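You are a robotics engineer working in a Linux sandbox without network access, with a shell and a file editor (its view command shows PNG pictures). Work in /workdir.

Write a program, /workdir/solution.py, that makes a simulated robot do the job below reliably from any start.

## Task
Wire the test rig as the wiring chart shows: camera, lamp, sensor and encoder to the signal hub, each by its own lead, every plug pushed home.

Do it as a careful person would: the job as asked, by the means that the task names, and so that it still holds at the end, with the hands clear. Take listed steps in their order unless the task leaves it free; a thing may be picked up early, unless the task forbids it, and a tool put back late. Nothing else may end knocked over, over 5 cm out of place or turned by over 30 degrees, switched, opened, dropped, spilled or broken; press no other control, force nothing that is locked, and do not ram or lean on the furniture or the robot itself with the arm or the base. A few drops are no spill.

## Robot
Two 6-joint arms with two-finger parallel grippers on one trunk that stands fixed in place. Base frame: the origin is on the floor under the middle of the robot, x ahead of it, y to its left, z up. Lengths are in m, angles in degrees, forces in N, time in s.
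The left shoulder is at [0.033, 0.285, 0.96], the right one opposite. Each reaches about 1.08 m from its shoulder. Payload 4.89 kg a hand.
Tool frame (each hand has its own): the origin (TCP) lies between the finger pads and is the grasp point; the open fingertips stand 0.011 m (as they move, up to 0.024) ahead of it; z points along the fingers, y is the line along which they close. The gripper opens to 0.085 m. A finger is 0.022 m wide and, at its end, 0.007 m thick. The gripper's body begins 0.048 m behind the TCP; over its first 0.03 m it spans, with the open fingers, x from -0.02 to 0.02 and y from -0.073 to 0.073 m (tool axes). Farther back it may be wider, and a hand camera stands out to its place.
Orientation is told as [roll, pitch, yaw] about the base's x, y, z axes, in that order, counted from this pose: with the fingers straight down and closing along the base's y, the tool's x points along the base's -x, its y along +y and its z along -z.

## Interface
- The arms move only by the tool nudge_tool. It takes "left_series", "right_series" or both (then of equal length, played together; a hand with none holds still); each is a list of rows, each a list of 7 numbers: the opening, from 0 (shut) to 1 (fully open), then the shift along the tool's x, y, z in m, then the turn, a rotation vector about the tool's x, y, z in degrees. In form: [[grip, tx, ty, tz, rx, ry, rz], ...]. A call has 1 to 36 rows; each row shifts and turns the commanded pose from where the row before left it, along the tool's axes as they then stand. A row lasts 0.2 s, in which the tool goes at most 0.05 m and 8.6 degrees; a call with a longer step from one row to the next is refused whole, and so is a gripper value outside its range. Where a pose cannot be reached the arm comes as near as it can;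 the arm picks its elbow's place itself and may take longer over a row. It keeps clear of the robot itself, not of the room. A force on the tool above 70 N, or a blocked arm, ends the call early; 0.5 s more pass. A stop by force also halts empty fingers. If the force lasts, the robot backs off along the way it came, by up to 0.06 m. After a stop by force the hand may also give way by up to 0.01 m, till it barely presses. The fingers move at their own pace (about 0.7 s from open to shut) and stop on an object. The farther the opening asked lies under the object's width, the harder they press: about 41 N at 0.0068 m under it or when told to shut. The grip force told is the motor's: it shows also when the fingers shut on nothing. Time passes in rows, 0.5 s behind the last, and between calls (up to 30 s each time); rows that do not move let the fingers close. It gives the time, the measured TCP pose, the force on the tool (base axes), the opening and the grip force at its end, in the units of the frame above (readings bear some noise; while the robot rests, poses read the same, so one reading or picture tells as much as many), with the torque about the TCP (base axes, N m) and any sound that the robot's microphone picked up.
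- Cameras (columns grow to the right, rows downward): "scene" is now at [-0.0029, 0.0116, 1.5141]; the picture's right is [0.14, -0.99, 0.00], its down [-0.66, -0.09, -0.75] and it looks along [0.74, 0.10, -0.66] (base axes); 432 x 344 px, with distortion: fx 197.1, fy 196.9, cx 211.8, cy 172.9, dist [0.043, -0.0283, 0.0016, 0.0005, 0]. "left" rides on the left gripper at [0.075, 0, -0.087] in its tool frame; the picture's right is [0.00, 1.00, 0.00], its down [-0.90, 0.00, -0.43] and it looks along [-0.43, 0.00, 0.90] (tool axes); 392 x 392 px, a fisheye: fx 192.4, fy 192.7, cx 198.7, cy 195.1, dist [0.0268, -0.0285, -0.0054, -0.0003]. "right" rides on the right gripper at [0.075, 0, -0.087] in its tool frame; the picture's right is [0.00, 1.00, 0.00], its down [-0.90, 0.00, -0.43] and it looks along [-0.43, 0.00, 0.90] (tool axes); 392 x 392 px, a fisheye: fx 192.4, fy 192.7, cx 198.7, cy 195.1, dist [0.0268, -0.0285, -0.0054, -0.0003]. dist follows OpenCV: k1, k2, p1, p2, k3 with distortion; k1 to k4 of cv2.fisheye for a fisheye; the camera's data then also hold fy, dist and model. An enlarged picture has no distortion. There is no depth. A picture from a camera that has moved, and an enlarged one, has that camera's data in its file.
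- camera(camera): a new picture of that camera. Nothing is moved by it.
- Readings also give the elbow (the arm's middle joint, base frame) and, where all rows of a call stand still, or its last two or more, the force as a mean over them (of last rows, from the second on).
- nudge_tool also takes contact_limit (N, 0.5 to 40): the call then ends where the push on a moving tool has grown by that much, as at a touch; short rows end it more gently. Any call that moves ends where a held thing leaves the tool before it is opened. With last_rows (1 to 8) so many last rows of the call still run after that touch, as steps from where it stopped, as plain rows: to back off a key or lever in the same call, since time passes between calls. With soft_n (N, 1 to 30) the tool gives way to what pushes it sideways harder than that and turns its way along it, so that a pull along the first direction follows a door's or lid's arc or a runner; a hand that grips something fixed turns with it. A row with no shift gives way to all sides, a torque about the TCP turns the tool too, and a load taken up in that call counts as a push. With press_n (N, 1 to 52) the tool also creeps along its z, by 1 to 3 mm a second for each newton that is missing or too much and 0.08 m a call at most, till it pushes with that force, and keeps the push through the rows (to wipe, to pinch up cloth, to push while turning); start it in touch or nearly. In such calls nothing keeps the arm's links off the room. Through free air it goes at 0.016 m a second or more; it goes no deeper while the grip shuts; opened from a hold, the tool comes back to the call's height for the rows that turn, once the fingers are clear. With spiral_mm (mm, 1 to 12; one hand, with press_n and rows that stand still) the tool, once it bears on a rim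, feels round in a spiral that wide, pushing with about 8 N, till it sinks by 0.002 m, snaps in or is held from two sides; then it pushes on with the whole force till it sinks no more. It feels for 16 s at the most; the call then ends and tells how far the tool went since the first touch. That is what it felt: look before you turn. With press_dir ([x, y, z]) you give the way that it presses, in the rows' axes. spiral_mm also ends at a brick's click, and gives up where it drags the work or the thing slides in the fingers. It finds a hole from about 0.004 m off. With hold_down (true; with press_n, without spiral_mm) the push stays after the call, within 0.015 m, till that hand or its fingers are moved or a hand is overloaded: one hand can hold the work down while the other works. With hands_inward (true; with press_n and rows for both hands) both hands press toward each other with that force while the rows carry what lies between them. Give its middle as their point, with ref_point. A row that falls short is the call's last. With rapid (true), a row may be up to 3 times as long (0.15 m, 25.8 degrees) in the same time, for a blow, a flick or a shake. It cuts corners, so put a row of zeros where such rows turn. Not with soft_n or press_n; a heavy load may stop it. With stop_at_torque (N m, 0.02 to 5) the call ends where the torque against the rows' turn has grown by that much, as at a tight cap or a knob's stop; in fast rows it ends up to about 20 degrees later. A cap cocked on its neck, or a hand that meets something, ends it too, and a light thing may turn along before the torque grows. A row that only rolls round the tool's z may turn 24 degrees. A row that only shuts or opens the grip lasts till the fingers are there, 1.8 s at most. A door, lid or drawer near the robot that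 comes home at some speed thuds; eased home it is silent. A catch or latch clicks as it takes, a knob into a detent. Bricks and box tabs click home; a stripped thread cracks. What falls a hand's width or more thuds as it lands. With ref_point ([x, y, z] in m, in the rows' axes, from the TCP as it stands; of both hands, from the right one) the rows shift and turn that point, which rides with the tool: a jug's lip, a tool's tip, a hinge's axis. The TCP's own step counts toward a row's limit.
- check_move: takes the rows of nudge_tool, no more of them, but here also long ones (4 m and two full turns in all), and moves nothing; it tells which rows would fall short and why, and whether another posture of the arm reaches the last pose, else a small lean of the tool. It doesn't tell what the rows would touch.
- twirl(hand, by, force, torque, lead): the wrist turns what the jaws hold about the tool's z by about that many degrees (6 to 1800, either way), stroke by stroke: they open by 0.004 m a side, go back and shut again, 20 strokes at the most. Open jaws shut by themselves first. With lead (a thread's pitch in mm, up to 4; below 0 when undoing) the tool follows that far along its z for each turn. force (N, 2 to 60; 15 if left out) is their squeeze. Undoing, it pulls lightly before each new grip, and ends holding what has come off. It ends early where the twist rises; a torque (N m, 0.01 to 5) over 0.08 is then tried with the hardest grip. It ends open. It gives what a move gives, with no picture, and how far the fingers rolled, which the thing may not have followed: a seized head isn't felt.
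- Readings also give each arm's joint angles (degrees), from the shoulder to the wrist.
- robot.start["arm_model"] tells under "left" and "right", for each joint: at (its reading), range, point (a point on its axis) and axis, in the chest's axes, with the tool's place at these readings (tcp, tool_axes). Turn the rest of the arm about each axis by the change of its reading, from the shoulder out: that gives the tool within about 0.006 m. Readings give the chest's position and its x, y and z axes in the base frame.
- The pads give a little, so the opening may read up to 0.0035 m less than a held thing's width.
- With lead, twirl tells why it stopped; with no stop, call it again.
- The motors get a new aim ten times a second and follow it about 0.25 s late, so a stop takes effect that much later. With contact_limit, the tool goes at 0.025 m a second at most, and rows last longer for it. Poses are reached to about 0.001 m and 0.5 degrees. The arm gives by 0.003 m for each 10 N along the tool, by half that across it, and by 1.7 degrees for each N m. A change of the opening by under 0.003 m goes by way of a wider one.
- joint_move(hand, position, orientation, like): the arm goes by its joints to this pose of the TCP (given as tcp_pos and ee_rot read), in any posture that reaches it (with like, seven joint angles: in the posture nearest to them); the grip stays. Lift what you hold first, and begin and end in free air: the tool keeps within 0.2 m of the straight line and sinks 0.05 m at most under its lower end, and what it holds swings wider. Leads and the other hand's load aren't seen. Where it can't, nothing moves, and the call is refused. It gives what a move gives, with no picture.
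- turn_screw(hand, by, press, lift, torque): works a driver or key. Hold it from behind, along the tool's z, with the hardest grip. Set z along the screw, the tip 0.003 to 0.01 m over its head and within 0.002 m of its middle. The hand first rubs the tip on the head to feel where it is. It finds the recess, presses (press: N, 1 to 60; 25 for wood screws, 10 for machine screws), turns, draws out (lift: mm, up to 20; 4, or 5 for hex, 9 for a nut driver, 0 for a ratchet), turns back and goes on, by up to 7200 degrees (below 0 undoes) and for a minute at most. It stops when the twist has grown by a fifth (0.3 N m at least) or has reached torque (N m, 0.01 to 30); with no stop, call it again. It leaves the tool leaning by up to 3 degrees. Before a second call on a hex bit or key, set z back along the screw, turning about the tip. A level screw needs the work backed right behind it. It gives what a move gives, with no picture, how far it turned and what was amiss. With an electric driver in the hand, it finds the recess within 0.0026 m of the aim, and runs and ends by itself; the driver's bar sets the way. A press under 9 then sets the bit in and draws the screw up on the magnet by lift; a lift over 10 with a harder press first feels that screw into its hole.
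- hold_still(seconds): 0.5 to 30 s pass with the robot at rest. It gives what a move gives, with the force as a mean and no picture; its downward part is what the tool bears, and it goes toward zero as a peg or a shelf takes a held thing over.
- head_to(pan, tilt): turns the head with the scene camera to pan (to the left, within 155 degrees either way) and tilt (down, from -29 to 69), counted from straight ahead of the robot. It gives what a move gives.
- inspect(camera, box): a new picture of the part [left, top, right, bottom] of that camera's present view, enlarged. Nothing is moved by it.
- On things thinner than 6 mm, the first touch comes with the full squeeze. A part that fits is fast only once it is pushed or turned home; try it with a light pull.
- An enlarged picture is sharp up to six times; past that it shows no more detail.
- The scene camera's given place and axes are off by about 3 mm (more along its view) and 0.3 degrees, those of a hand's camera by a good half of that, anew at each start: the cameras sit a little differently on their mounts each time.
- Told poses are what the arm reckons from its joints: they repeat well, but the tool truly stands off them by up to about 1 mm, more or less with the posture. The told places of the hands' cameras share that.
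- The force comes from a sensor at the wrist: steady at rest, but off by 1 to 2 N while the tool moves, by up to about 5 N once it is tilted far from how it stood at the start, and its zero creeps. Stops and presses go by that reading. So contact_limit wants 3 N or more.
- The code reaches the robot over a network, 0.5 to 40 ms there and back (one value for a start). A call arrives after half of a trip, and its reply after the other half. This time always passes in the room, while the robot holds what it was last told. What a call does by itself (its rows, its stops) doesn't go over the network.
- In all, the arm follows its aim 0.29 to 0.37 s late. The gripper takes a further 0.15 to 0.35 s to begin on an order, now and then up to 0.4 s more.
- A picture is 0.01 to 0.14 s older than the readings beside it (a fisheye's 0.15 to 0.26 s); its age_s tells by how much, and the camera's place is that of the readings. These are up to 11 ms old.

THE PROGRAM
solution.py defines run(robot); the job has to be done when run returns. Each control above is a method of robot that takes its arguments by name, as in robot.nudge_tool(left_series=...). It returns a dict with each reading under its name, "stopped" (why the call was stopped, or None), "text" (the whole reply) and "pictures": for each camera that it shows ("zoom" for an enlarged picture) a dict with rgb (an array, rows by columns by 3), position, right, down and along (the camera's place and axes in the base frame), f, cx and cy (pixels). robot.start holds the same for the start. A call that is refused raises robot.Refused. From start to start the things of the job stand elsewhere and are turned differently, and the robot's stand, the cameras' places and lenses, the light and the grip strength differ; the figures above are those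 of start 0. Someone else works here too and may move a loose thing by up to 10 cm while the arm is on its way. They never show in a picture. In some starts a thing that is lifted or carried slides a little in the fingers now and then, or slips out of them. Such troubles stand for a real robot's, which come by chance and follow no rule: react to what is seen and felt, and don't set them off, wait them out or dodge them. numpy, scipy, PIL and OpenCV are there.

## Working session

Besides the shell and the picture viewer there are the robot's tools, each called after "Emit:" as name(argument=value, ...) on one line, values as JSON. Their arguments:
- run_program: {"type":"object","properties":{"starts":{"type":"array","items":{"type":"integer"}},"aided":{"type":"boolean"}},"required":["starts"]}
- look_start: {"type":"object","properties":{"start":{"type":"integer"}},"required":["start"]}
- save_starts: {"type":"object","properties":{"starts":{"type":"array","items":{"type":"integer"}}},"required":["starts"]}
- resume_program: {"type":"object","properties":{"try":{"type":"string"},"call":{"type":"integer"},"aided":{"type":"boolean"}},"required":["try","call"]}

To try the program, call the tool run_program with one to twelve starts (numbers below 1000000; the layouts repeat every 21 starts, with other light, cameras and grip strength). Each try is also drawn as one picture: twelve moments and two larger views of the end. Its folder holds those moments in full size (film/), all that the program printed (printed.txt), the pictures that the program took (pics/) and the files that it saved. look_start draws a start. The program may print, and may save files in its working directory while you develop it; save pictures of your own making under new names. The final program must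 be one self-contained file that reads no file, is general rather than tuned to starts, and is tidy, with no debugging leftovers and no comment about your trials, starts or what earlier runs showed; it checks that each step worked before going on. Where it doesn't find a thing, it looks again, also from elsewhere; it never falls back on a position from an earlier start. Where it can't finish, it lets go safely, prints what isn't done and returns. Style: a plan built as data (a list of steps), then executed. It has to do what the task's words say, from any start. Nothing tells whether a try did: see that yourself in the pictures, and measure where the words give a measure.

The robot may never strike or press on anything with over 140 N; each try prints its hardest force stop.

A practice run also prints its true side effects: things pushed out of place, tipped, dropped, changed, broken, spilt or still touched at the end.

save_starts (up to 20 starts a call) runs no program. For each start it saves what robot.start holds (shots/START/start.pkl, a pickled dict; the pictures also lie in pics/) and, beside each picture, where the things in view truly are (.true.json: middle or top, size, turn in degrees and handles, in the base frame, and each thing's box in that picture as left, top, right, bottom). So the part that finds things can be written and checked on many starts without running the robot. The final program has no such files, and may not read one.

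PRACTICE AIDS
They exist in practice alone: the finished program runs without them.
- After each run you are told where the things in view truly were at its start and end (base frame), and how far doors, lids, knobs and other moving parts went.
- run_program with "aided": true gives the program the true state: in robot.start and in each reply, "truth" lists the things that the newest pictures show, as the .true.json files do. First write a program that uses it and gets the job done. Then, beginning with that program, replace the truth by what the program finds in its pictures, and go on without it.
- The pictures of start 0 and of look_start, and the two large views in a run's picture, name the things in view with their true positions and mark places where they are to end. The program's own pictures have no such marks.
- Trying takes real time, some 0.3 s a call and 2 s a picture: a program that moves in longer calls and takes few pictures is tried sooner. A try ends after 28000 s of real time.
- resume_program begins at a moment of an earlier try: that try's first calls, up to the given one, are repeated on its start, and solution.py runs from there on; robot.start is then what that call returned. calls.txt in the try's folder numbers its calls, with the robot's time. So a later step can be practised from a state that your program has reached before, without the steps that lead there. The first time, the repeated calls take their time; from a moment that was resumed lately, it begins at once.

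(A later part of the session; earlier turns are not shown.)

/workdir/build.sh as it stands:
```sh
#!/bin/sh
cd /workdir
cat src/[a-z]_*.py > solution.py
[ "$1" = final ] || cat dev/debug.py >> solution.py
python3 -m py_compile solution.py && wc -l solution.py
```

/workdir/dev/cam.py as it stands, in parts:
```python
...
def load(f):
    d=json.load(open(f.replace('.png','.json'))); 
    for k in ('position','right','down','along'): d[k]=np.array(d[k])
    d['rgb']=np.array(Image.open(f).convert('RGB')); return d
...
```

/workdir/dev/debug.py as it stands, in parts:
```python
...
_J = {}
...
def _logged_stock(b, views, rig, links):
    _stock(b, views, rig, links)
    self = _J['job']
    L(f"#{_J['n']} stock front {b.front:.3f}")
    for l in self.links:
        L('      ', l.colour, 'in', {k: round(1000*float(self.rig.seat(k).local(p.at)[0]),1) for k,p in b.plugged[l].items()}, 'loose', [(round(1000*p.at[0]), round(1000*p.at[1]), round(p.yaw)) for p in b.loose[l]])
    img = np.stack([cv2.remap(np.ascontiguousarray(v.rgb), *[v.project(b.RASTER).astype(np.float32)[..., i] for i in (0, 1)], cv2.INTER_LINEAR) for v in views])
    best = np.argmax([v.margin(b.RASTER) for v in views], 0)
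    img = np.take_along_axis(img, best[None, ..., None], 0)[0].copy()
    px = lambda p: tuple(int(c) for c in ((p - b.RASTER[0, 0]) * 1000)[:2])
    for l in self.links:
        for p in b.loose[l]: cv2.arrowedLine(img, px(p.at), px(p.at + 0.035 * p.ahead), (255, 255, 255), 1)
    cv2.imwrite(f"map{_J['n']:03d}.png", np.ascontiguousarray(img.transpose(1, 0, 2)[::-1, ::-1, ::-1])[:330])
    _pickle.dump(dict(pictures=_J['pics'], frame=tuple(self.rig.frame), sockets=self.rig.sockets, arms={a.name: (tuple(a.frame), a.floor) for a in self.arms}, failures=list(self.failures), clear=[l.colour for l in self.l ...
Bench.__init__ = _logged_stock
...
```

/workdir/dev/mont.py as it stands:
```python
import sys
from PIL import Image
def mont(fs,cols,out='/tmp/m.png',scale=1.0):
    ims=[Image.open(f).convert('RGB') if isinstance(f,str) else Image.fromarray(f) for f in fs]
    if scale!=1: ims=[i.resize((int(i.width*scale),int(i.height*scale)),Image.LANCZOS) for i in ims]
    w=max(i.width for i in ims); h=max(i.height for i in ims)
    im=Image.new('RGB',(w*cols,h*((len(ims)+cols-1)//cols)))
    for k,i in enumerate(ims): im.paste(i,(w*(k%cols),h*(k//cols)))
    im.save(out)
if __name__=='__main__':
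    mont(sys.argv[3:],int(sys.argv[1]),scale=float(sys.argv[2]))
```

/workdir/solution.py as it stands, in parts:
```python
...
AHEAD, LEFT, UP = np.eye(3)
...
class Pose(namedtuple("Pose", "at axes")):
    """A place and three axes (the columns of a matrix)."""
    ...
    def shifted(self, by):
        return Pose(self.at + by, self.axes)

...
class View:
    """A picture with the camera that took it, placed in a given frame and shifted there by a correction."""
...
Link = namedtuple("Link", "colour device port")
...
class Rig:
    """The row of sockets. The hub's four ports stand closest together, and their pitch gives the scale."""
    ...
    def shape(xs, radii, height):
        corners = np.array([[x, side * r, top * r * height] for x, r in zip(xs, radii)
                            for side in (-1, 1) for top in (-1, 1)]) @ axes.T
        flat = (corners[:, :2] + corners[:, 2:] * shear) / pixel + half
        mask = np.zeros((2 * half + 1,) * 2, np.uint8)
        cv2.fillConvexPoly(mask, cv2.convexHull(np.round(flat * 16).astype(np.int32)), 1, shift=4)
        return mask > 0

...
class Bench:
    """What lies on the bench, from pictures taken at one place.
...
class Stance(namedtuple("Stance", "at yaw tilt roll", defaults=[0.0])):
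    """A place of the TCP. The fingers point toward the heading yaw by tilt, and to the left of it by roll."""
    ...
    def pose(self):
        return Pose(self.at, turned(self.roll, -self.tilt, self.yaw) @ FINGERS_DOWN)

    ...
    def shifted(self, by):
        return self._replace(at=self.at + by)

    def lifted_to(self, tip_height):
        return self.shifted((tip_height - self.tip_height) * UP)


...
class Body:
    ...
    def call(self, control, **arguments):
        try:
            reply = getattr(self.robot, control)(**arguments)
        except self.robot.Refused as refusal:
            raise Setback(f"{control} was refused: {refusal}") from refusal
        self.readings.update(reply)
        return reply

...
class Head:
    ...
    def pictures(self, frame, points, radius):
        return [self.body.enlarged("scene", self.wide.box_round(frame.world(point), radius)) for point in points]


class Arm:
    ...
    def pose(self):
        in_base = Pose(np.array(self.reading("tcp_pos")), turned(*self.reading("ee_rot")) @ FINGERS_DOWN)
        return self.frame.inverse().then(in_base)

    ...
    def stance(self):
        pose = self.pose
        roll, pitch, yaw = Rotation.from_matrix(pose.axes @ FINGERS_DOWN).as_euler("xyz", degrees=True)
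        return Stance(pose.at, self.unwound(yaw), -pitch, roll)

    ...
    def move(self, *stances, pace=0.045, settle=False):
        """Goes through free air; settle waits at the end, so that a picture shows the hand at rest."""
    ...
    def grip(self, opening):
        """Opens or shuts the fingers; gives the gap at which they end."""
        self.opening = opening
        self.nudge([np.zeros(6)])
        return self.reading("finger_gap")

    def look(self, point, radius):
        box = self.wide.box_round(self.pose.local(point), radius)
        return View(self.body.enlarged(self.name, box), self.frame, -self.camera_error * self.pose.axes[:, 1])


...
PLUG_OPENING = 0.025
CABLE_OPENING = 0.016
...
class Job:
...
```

View /tmp/m.png

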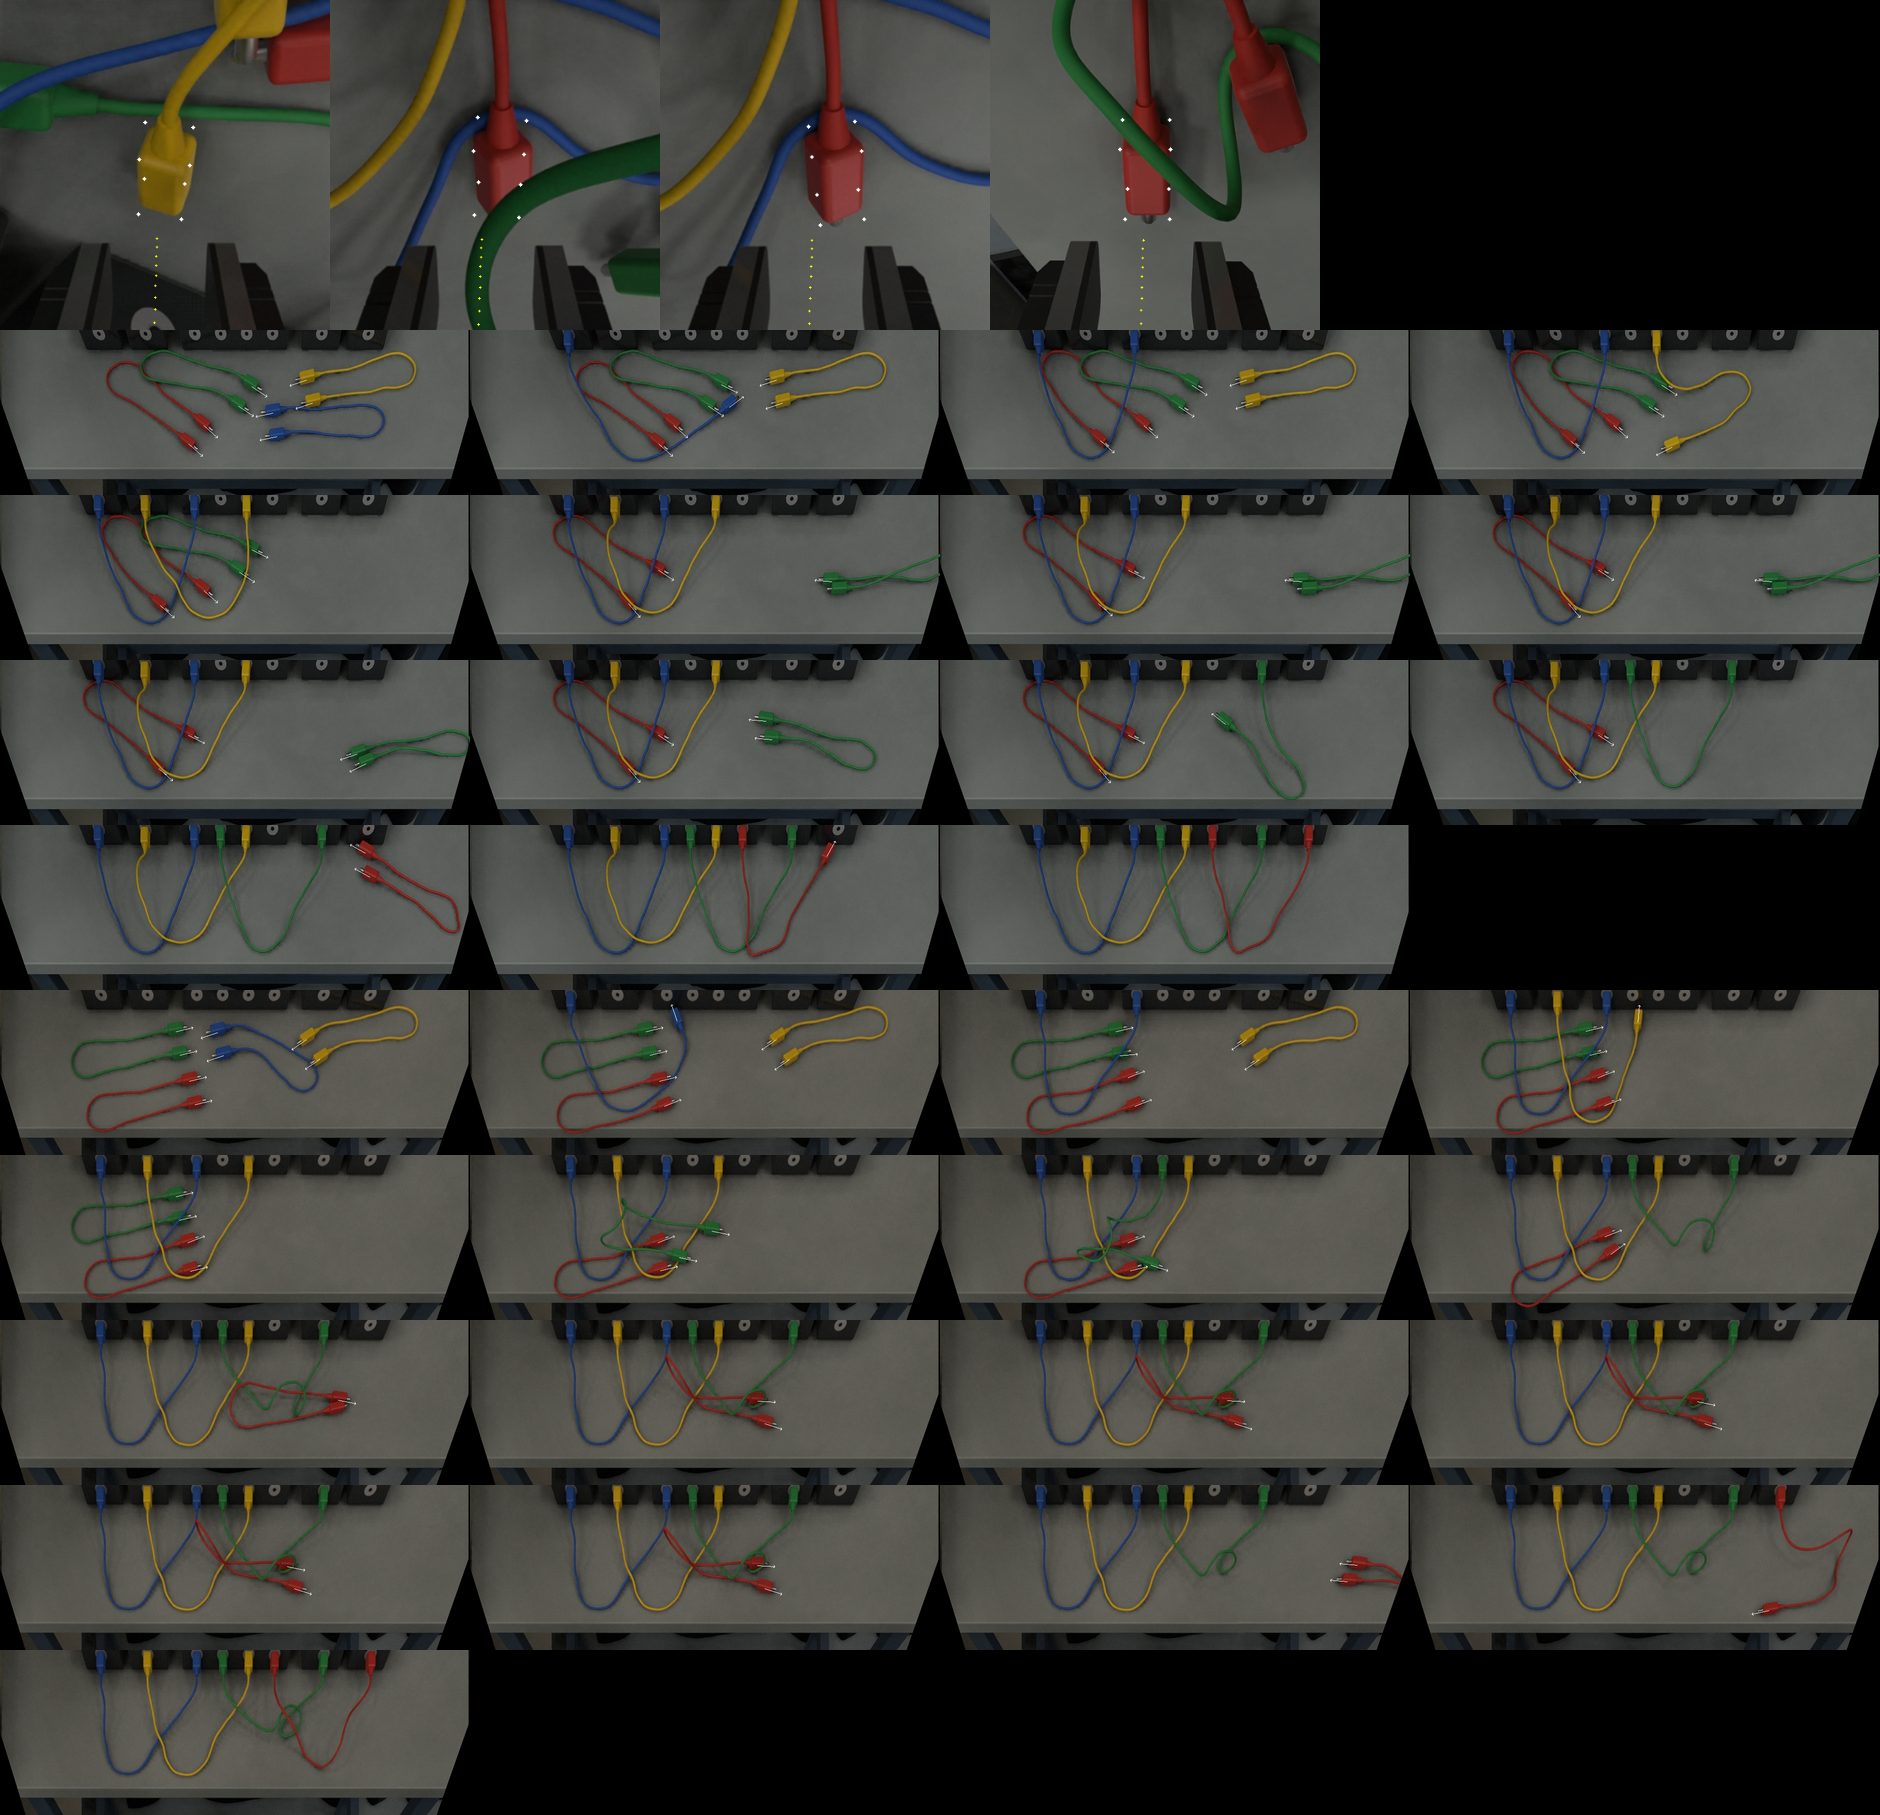

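```bash
cd /workdir && cat > dev/resume.py <<'EOF'


# ======== resume harness
def restored(robot, run, n):
    D = '/workdir/runs/' + run
    now = dict(robot.start)
    class Proxy:
        start = _pickle.load(open(D + '/start.pkl', 'rb'))
        def __getattr__(self, k): return getattr(robot, k)
    job = Job(Proxy()); _J['n'] = n
    job.body.readings.update(now)
    d = _pickle.load(open(f'{D}/stock{n:03d}.pkl', 'rb'))
    rig = job.rig = Rig.__new__(Rig); rig.frame = Pose(*d['frame']); rig.sockets = d['sockets']; rig.ports = [2,3,4,5]; rig.devices = [0,1,6,7]
    job.links = [Link('blue',0,2), Link('yellow',1,4), Link('green',6,3), Link('red',7,5)]
    for a in job.arms:
        a.frame = Pose(*d['arms'][a.name][0]); a.floor = d['arms'][a.name][1]
        if len(d['arms'][a.name]) > 2: a.camera_error = d['arms'][a.name][2]
        a.opening = PLUG_OPENING
    job.failures = d['failures']; job.lifts = Counter(l for c in d['clear'] for l in job.links if l.colour == c)
    _J['pics'] = d['pictures']
    job.bench = Bench([View(p, rig.frame) for p in d['pictures']], rig, job.links)
    job.head.wide = View(job.body.call("camera", camera="scene")["pictures"]["scene"])
    return job
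def snap(job, name, arm=None, radius=0.12, point=None):
    a = View(job.head.pictures(job.rig.frame, [arm.pose.at if point is None else np.array(point)], radius)[0]).rgb
    if arm is not None and point is None:
        b = arm.look(arm.pose.at, 0.06).rgb
        a = np.hstack([a, cv2.resize(b, (a.shape[0],) * 2)])
    cv2.imwrite(f'snap_{name}.png', a[..., ::-1])
EOF
sed -i 's/arms={a.name: (tuple(a.frame), a.floor) for a in self.arms}/arms={a.name: (tuple(a.frame), a.floor, a.camera_error) for a in self.arms}/' dev/debug.py
cat > /tmp/exp.py <<'EOF'
def run(robot):
    job = restored(robot, '011_start3', 176); arm = job.arms[0]; arm.opening = 0.0
    snap(job, '0', arm)
    arm.grip(CABLE_OPENING); snap(job, '1', arm)
    arm.move(arm.stance.shifted(0.03 * UP), pace=0.015, settle=True); snap(job, '2', arm)
    arm.move(arm.stance.lifted_to(0.14), settle=True); snap(job, '3', arm)
EOF
./build.sh && cat dev/resume.py /tmp/exp.py >> solution.py
```

```text
1541 solution.py
```

Emit:
resume_program(try="011_start3", call=186, aided=true)

```text
start 3: the program ran to its end; ended at 363 s after 12 calls; force stops 0; side effects: green lead is still touched; picture: runs/012_start3/film.png
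truly, at the start (base frame, m): blue lead middle [0.715, -0.139, 0.743]; blue plug middle [0.723, -0.007, 0.747], turned -150.0 degrees; blue plug middle [0.681, -0.031, 0.747], turned -150.0 degrees; yellow lead middle [0.764, -0.285, 0.743]; yellow plug middle [0.791, -0.159, 0.747], turned 179.0 degrees; yellow plug middle [0.743, -0.158, 0.747], turned 179.0 degrees; green lead middle [0.689, 0.199, 0.743]; green plug middle [0.725, 0.082, 0.747], turned 35.0 degrees; green plug middle [0.773, 0.095, 0.747], turned 27.0 degrees; red lead middle [0.606, 0.236, 0.742]; red plug middle [0.669, 0.125, 0.747], turned 40.0 degrees; red plug middle [0.706, 0.155, 0.747], turned 38.0 degrees; wash bowl middle [0.7, 0.62, 0.938], turned 180.0 degrees
truly, at the end (base frame, m): blue lead middle [0.696, 0.201, 0.753]; blue plug middle [0.809, 0.09, 0.77], turned 90.0 degrees; blue plug middle [0.808, 0.275, 0.771], turned 90.0 degrees; yellow lead middle [0.719, 0.09, 0.758]; yellow plug middle [0.809, 0.185, 0.77], turned 90.0 degrees; yellow plug middle [0.809, -0.01, 0.77], turned 67.0 degrees; green lead middle [0.66, 0.154, 0.846]; green plug middle [0.651, 0.075, 0.756], turned 7.0 degrees; green plug middle [0.708, 0.073, 0.763], turned -21.0 degrees; red lead middle [0.589, 0.255, 0.739]; red plug middle [0.677, 0.129, 0.747], turned 44.0 degrees; red plug middle [0.721, 0.28, 0.747], turned 78.0 degrees
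```

```bash
cd /workdir && python3 dev/mont.py 2 1.1 runs/012_start3/snap_*.png
```

```text
(no output)
```

View /tmp/m.png

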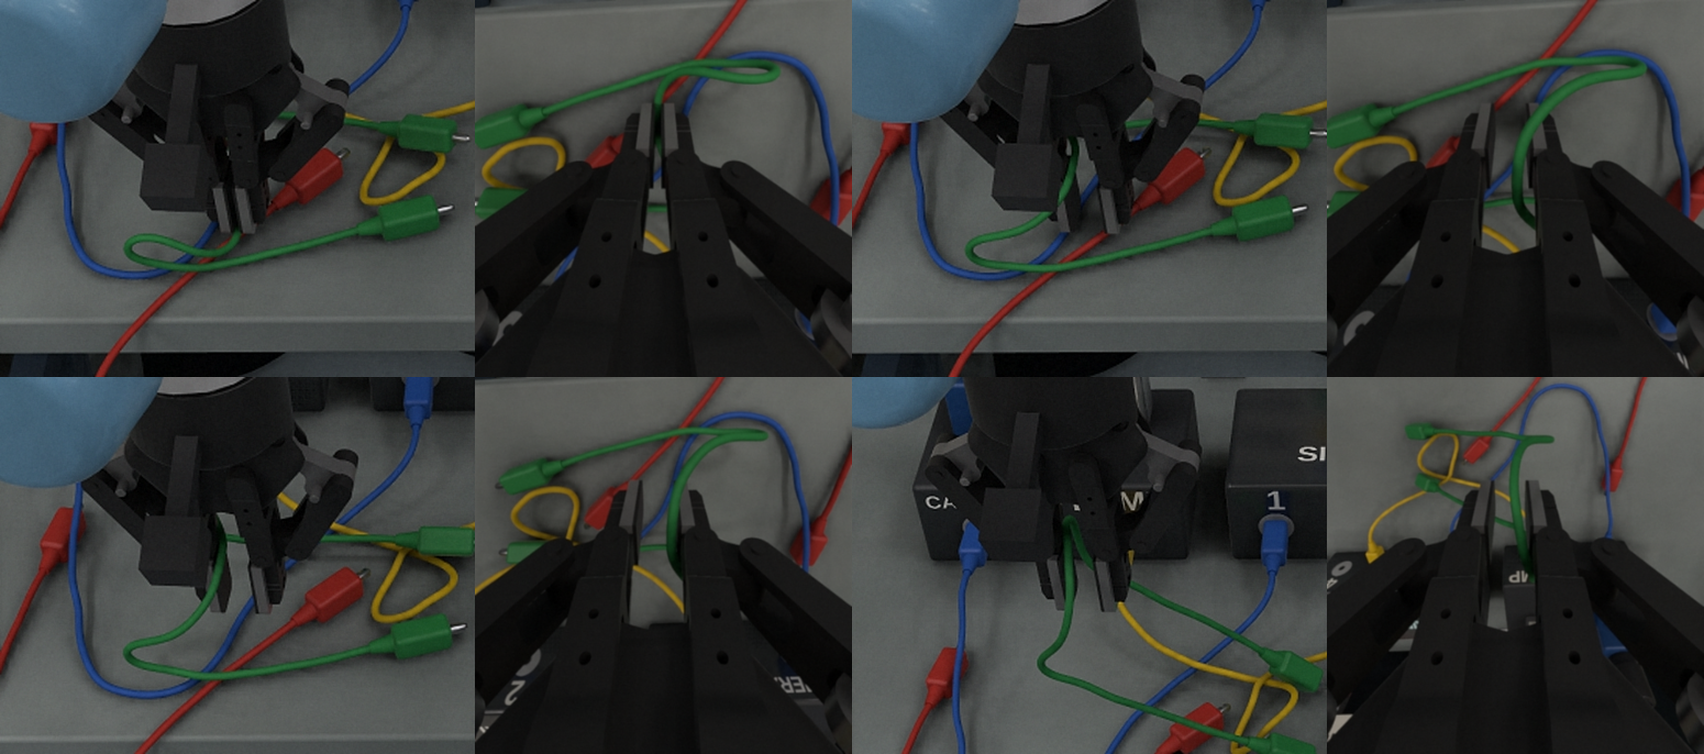

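```bash
cd /workdir && cat > /tmp/exp.py <<'EOF'
def S(x,y,z,yaw): return Stance(np.array([x,y,z])/1000,yaw,0)
def run(robot):
    job = restored(robot, '011_start3', 176); arm = job.arms[0]; arm.opening = 0.0
    def sn(k):
        p=arm.pose.at; 
        a=View(job.head.pictures(job.rig.frame, [p*[1,1,0.5]], 0.2)[0]).rgb
        b=job.body.call('camera',camera='right')['pictures']['right']['rgb']
        c=arm.look(arm.pose.at,0.07).rgb
        cv2.imwrite(f'snap_{k}.png', np.hstack([a,cv2.resize(c,(344,344))])[...,::-1])
    sn(0)
    arm.move(S(-90, 311.2, 73.5,10),pace=0.015,settle=True); sn(1)
    arm.move(S(-90, 311.2, 315.5,10),pace=0.015,settle=True); sn(2)
    arm.move(S(-111.3, -89, 318.5,-3.3),pace=0.018,settle=True); sn(3)
    arm.move(S(-111.3, -89, 283.5,-3.3),S(-135.8, 2.2, 265.2,-3.3),pace=0.018,settle=True); sn(4)
    arm.move(S(-157.5, 83.1, 209.7,-3.3),pace=0.018,settle=True); sn(5)
EOF
./build.sh && cat dev/resume.py /tmp/exp.py >> solution.py
```

```text
1541 solution.py
```

Emit:
resume_program(try="011_start3", call=181, aided=true)

```text
start 3: the program crashed; ended at 339 s after 4 calls; force stops 0; side effects: green lead is still touched; picture: runs/013_start3/film.png
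truly, at the start (base frame, m): blue lead middle [0.715, -0.139, 0.743]; blue plug middle [0.723, -0.007, 0.747], turned -150.0 degrees; blue plug middle [0.681, -0.031, 0.747], turned -150.0 degrees; yellow lead middle [0.764, -0.285, 0.743]; yellow plug middle [0.791, -0.159, 0.747], turned 179.0 degrees; yellow plug middle [0.743, -0.158, 0.747], turned 179.0 degrees; green lead middle [0.689, 0.199, 0.743]; green plug middle [0.725, 0.082, 0.747], turned 35.0 degrees; green plug middle [0.773, 0.095, 0.747], turned 27.0 degrees; red lead middle [0.606, 0.236, 0.742]; red plug middle [0.669, 0.125, 0.747], turned 40.0 degrees; red plug middle [0.706, 0.155, 0.747], turned 38.0 degrees; wash bowl middle [0.7, 0.62, 0.938], turned 180.0 degrees
truly, at the end (base frame, m): blue lead middle [0.694, 0.198, 0.754]; blue plug middle [0.809, 0.09, 0.77], turned 90.0 degrees; blue plug middle [0.809, 0.274, 0.77], turned 91.0 degrees; yellow lead middle [0.717, 0.085, 0.76]; yellow plug middle [0.809, 0.185, 0.77], turned 90.0 degrees; yellow plug middle [0.809, -0.01, 0.77], turned 66.0 degrees; green lead middle [0.693, 0.2, 0.743]; green plug middle [0.73, 0.084, 0.747], turned 30.0 degrees; green plug middle [0.777, 0.095, 0.747], turned 29.0 degrees; red lead middle [0.606, 0.236, 0.742]; red plug middle [0.677, 0.133, 0.747], turned 49.0 degrees; red plug middle [0.708, 0.157, 0.747], turned 42.0 degrees; wash bowl middle [0.7, 0.62, 0.938], turned 180.0 degrees
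Traceback (most recent call last):
  File "solution.py", line 1580, in run
    sn(0)
    ~~^^^
  File "solution.py", line 1579, in sn
    cv2.imwrite(f'snap_{k}.png', np.hstack([a,cv2.resize(c,(344,344))])[...,::-1])
                                 ~~~~~~~~~^^^^^^^^^^^^^^^^^^^^^^^^^^^^^
ValueError: all the input array dimensions except for the concatenation axis must match exactly, but along dimension 0, the array at index 0 has size 343 and the array at index 1 has size 344
```

```bash
cd /workdir && python3 dev/mont.py 2 1.1 runs/013_start3/snap_*.png
```

```text
Traceback (most recent call last):
  File "/workdir/dev/mont.py", line 11, in <module>
    mont(sys.argv[3:],int(sys.argv[1]),scale=float(sys.argv[2]))
    ~~~~^^^^^^^^^^^^^^^^^^^^^^^^^^^^^^^^^^^^^^^^^^^^^^^^^^^^^^^^
  File "/workdir/dev/mont.py", line 4, in mont
    ims=[Image.open(f).convert('RGB') if isinstance(f,str) else Image.fromarray(f) for f in fs]
         ~~~~~~~~~~^^^
FileNotFoundError: [Errno 2] No such file or directory: 'runs/013_start3/snap_*.png'
```

View /tmp/m.png

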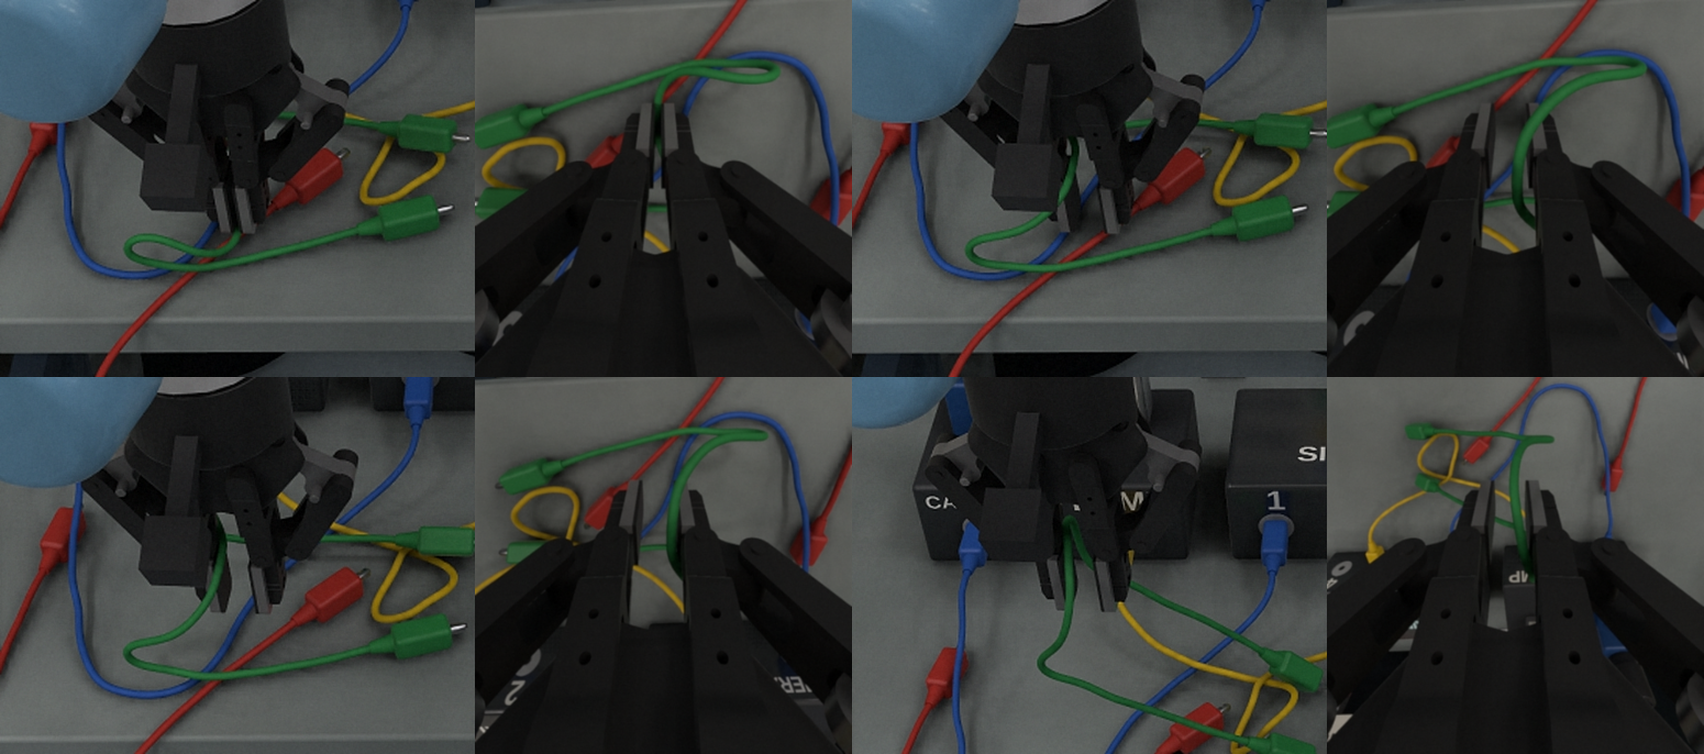

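```bash
cd /workdir && rm /tmp/m.png; cat > /tmp/exp.py <<'EOF'
def S(x,y,z,yaw): return Stance(np.array([x,y,z])/1000,yaw,0)
def run(robot):
    job = restored(robot, '011_start3', 176); arm = job.arms[0]; arm.opening = 0.0
    def sn(k):
        p=arm.pose.at; 
        a=View(job.head.pictures(job.rig.frame, [p*[1,1,0.5]], 0.2)[0]).rgb
        c=arm.look(arm.pose.at+[0,0,-0.03],0.09).rgb
        cv2.imwrite(f'snap_{k}.png', np.hstack([cv2.resize(a,(432,344)),cv2.resize(c,(344,344))])[...,::-1])
    sn(0)
    arm.move(S(-90, 311.2, 73.5,10),pace=0.015,settle=True); sn(1)
    arm.move(S(-90, 311.2, 315.5,10),pace=0.015,settle=True); sn(2)
    arm.move(S(-111.3, -89, 318.5,-3.3),pace=0.018,settle=True); sn(3)
    arm.move(S(-111.3, -89, 283.5,-3.3),S(-135.8, 2.2, 265.2,-3.3),pace=0.018,settle=True); sn(4)
    arm.move(S(-157.5, 83.1, 209.7,-3.3),pace=0.018,settle=True); sn(5)
    arm.move(S(-171.8, 136.7, 125.9,-3.3),pace=0.018,settle=True); sn(6)
    arm.move(S(-176.8, 153.7, 50,-3.3),pace=0.018,settle=True); sn(7)
EOF
./build.sh && cat dev/resume.py /tmp/exp.py >> solution.py
```

```text
1541 solution.py
```

Emit:
resume_program(try="011_start3", call=181, aided=true)

```text
start 3: the program ran to its end; ended at 362 s after 24 calls; force stops 0; side effects: green lead is still touched; picture: runs/014_start3/film.png
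truly, at the start (base frame, m): blue lead middle [0.715, -0.139, 0.743]; blue plug middle [0.723, -0.007, 0.747], turned -150.0 degrees; blue plug middle [0.681, -0.031, 0.747], turned -150.0 degrees; yellow lead middle [0.764, -0.285, 0.743]; yellow plug middle [0.791, -0.159, 0.747], turned 179.0 degrees; yellow plug middle [0.743, -0.158, 0.747], turned 179.0 degrees; green lead middle [0.689, 0.199, 0.743]; green plug middle [0.725, 0.082, 0.747], turned 35.0 degrees; green plug middle [0.773, 0.095, 0.747], turned 27.0 degrees; red lead middle [0.606, 0.236, 0.742]; red plug middle [0.669, 0.125, 0.747], turned 40.0 degrees; red plug middle [0.706, 0.155, 0.747], turned 38.0 degrees; wash bowl middle [0.7, 0.62, 0.938], turned 180.0 degrees
truly, at the end (base frame, m): blue lead middle [0.697, 0.202, 0.752]; blue plug middle [0.809, 0.09, 0.77], turned 90.0 degrees; blue plug middle [0.808, 0.275, 0.771], turned 90.0 degrees; yellow lead middle [0.72, 0.086, 0.755]; yellow plug middle [0.809, 0.185, 0.77], turned 90.0 degrees; yellow plug middle [0.809, -0.01, 0.77], turned 67.0 degrees; green lead middle [0.668, 0.118, 0.77]; green plug middle [0.648, 0.049, 0.758], turned 6.0 degrees; green plug middle [0.698, 0.042, 0.751], turned -18.0 degrees; red lead middle [0.592, 0.265, 0.74]; red plug middle [0.678, 0.134, 0.747], turned 39.0 degrees; red plug middle [0.722, 0.288, 0.747], turned 74.0 degrees
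```

```bash
cd /workdir && python3 dev/mont.py 2 1.0 runs/014_start3/snap_*.png
```

```text
(no output)
```

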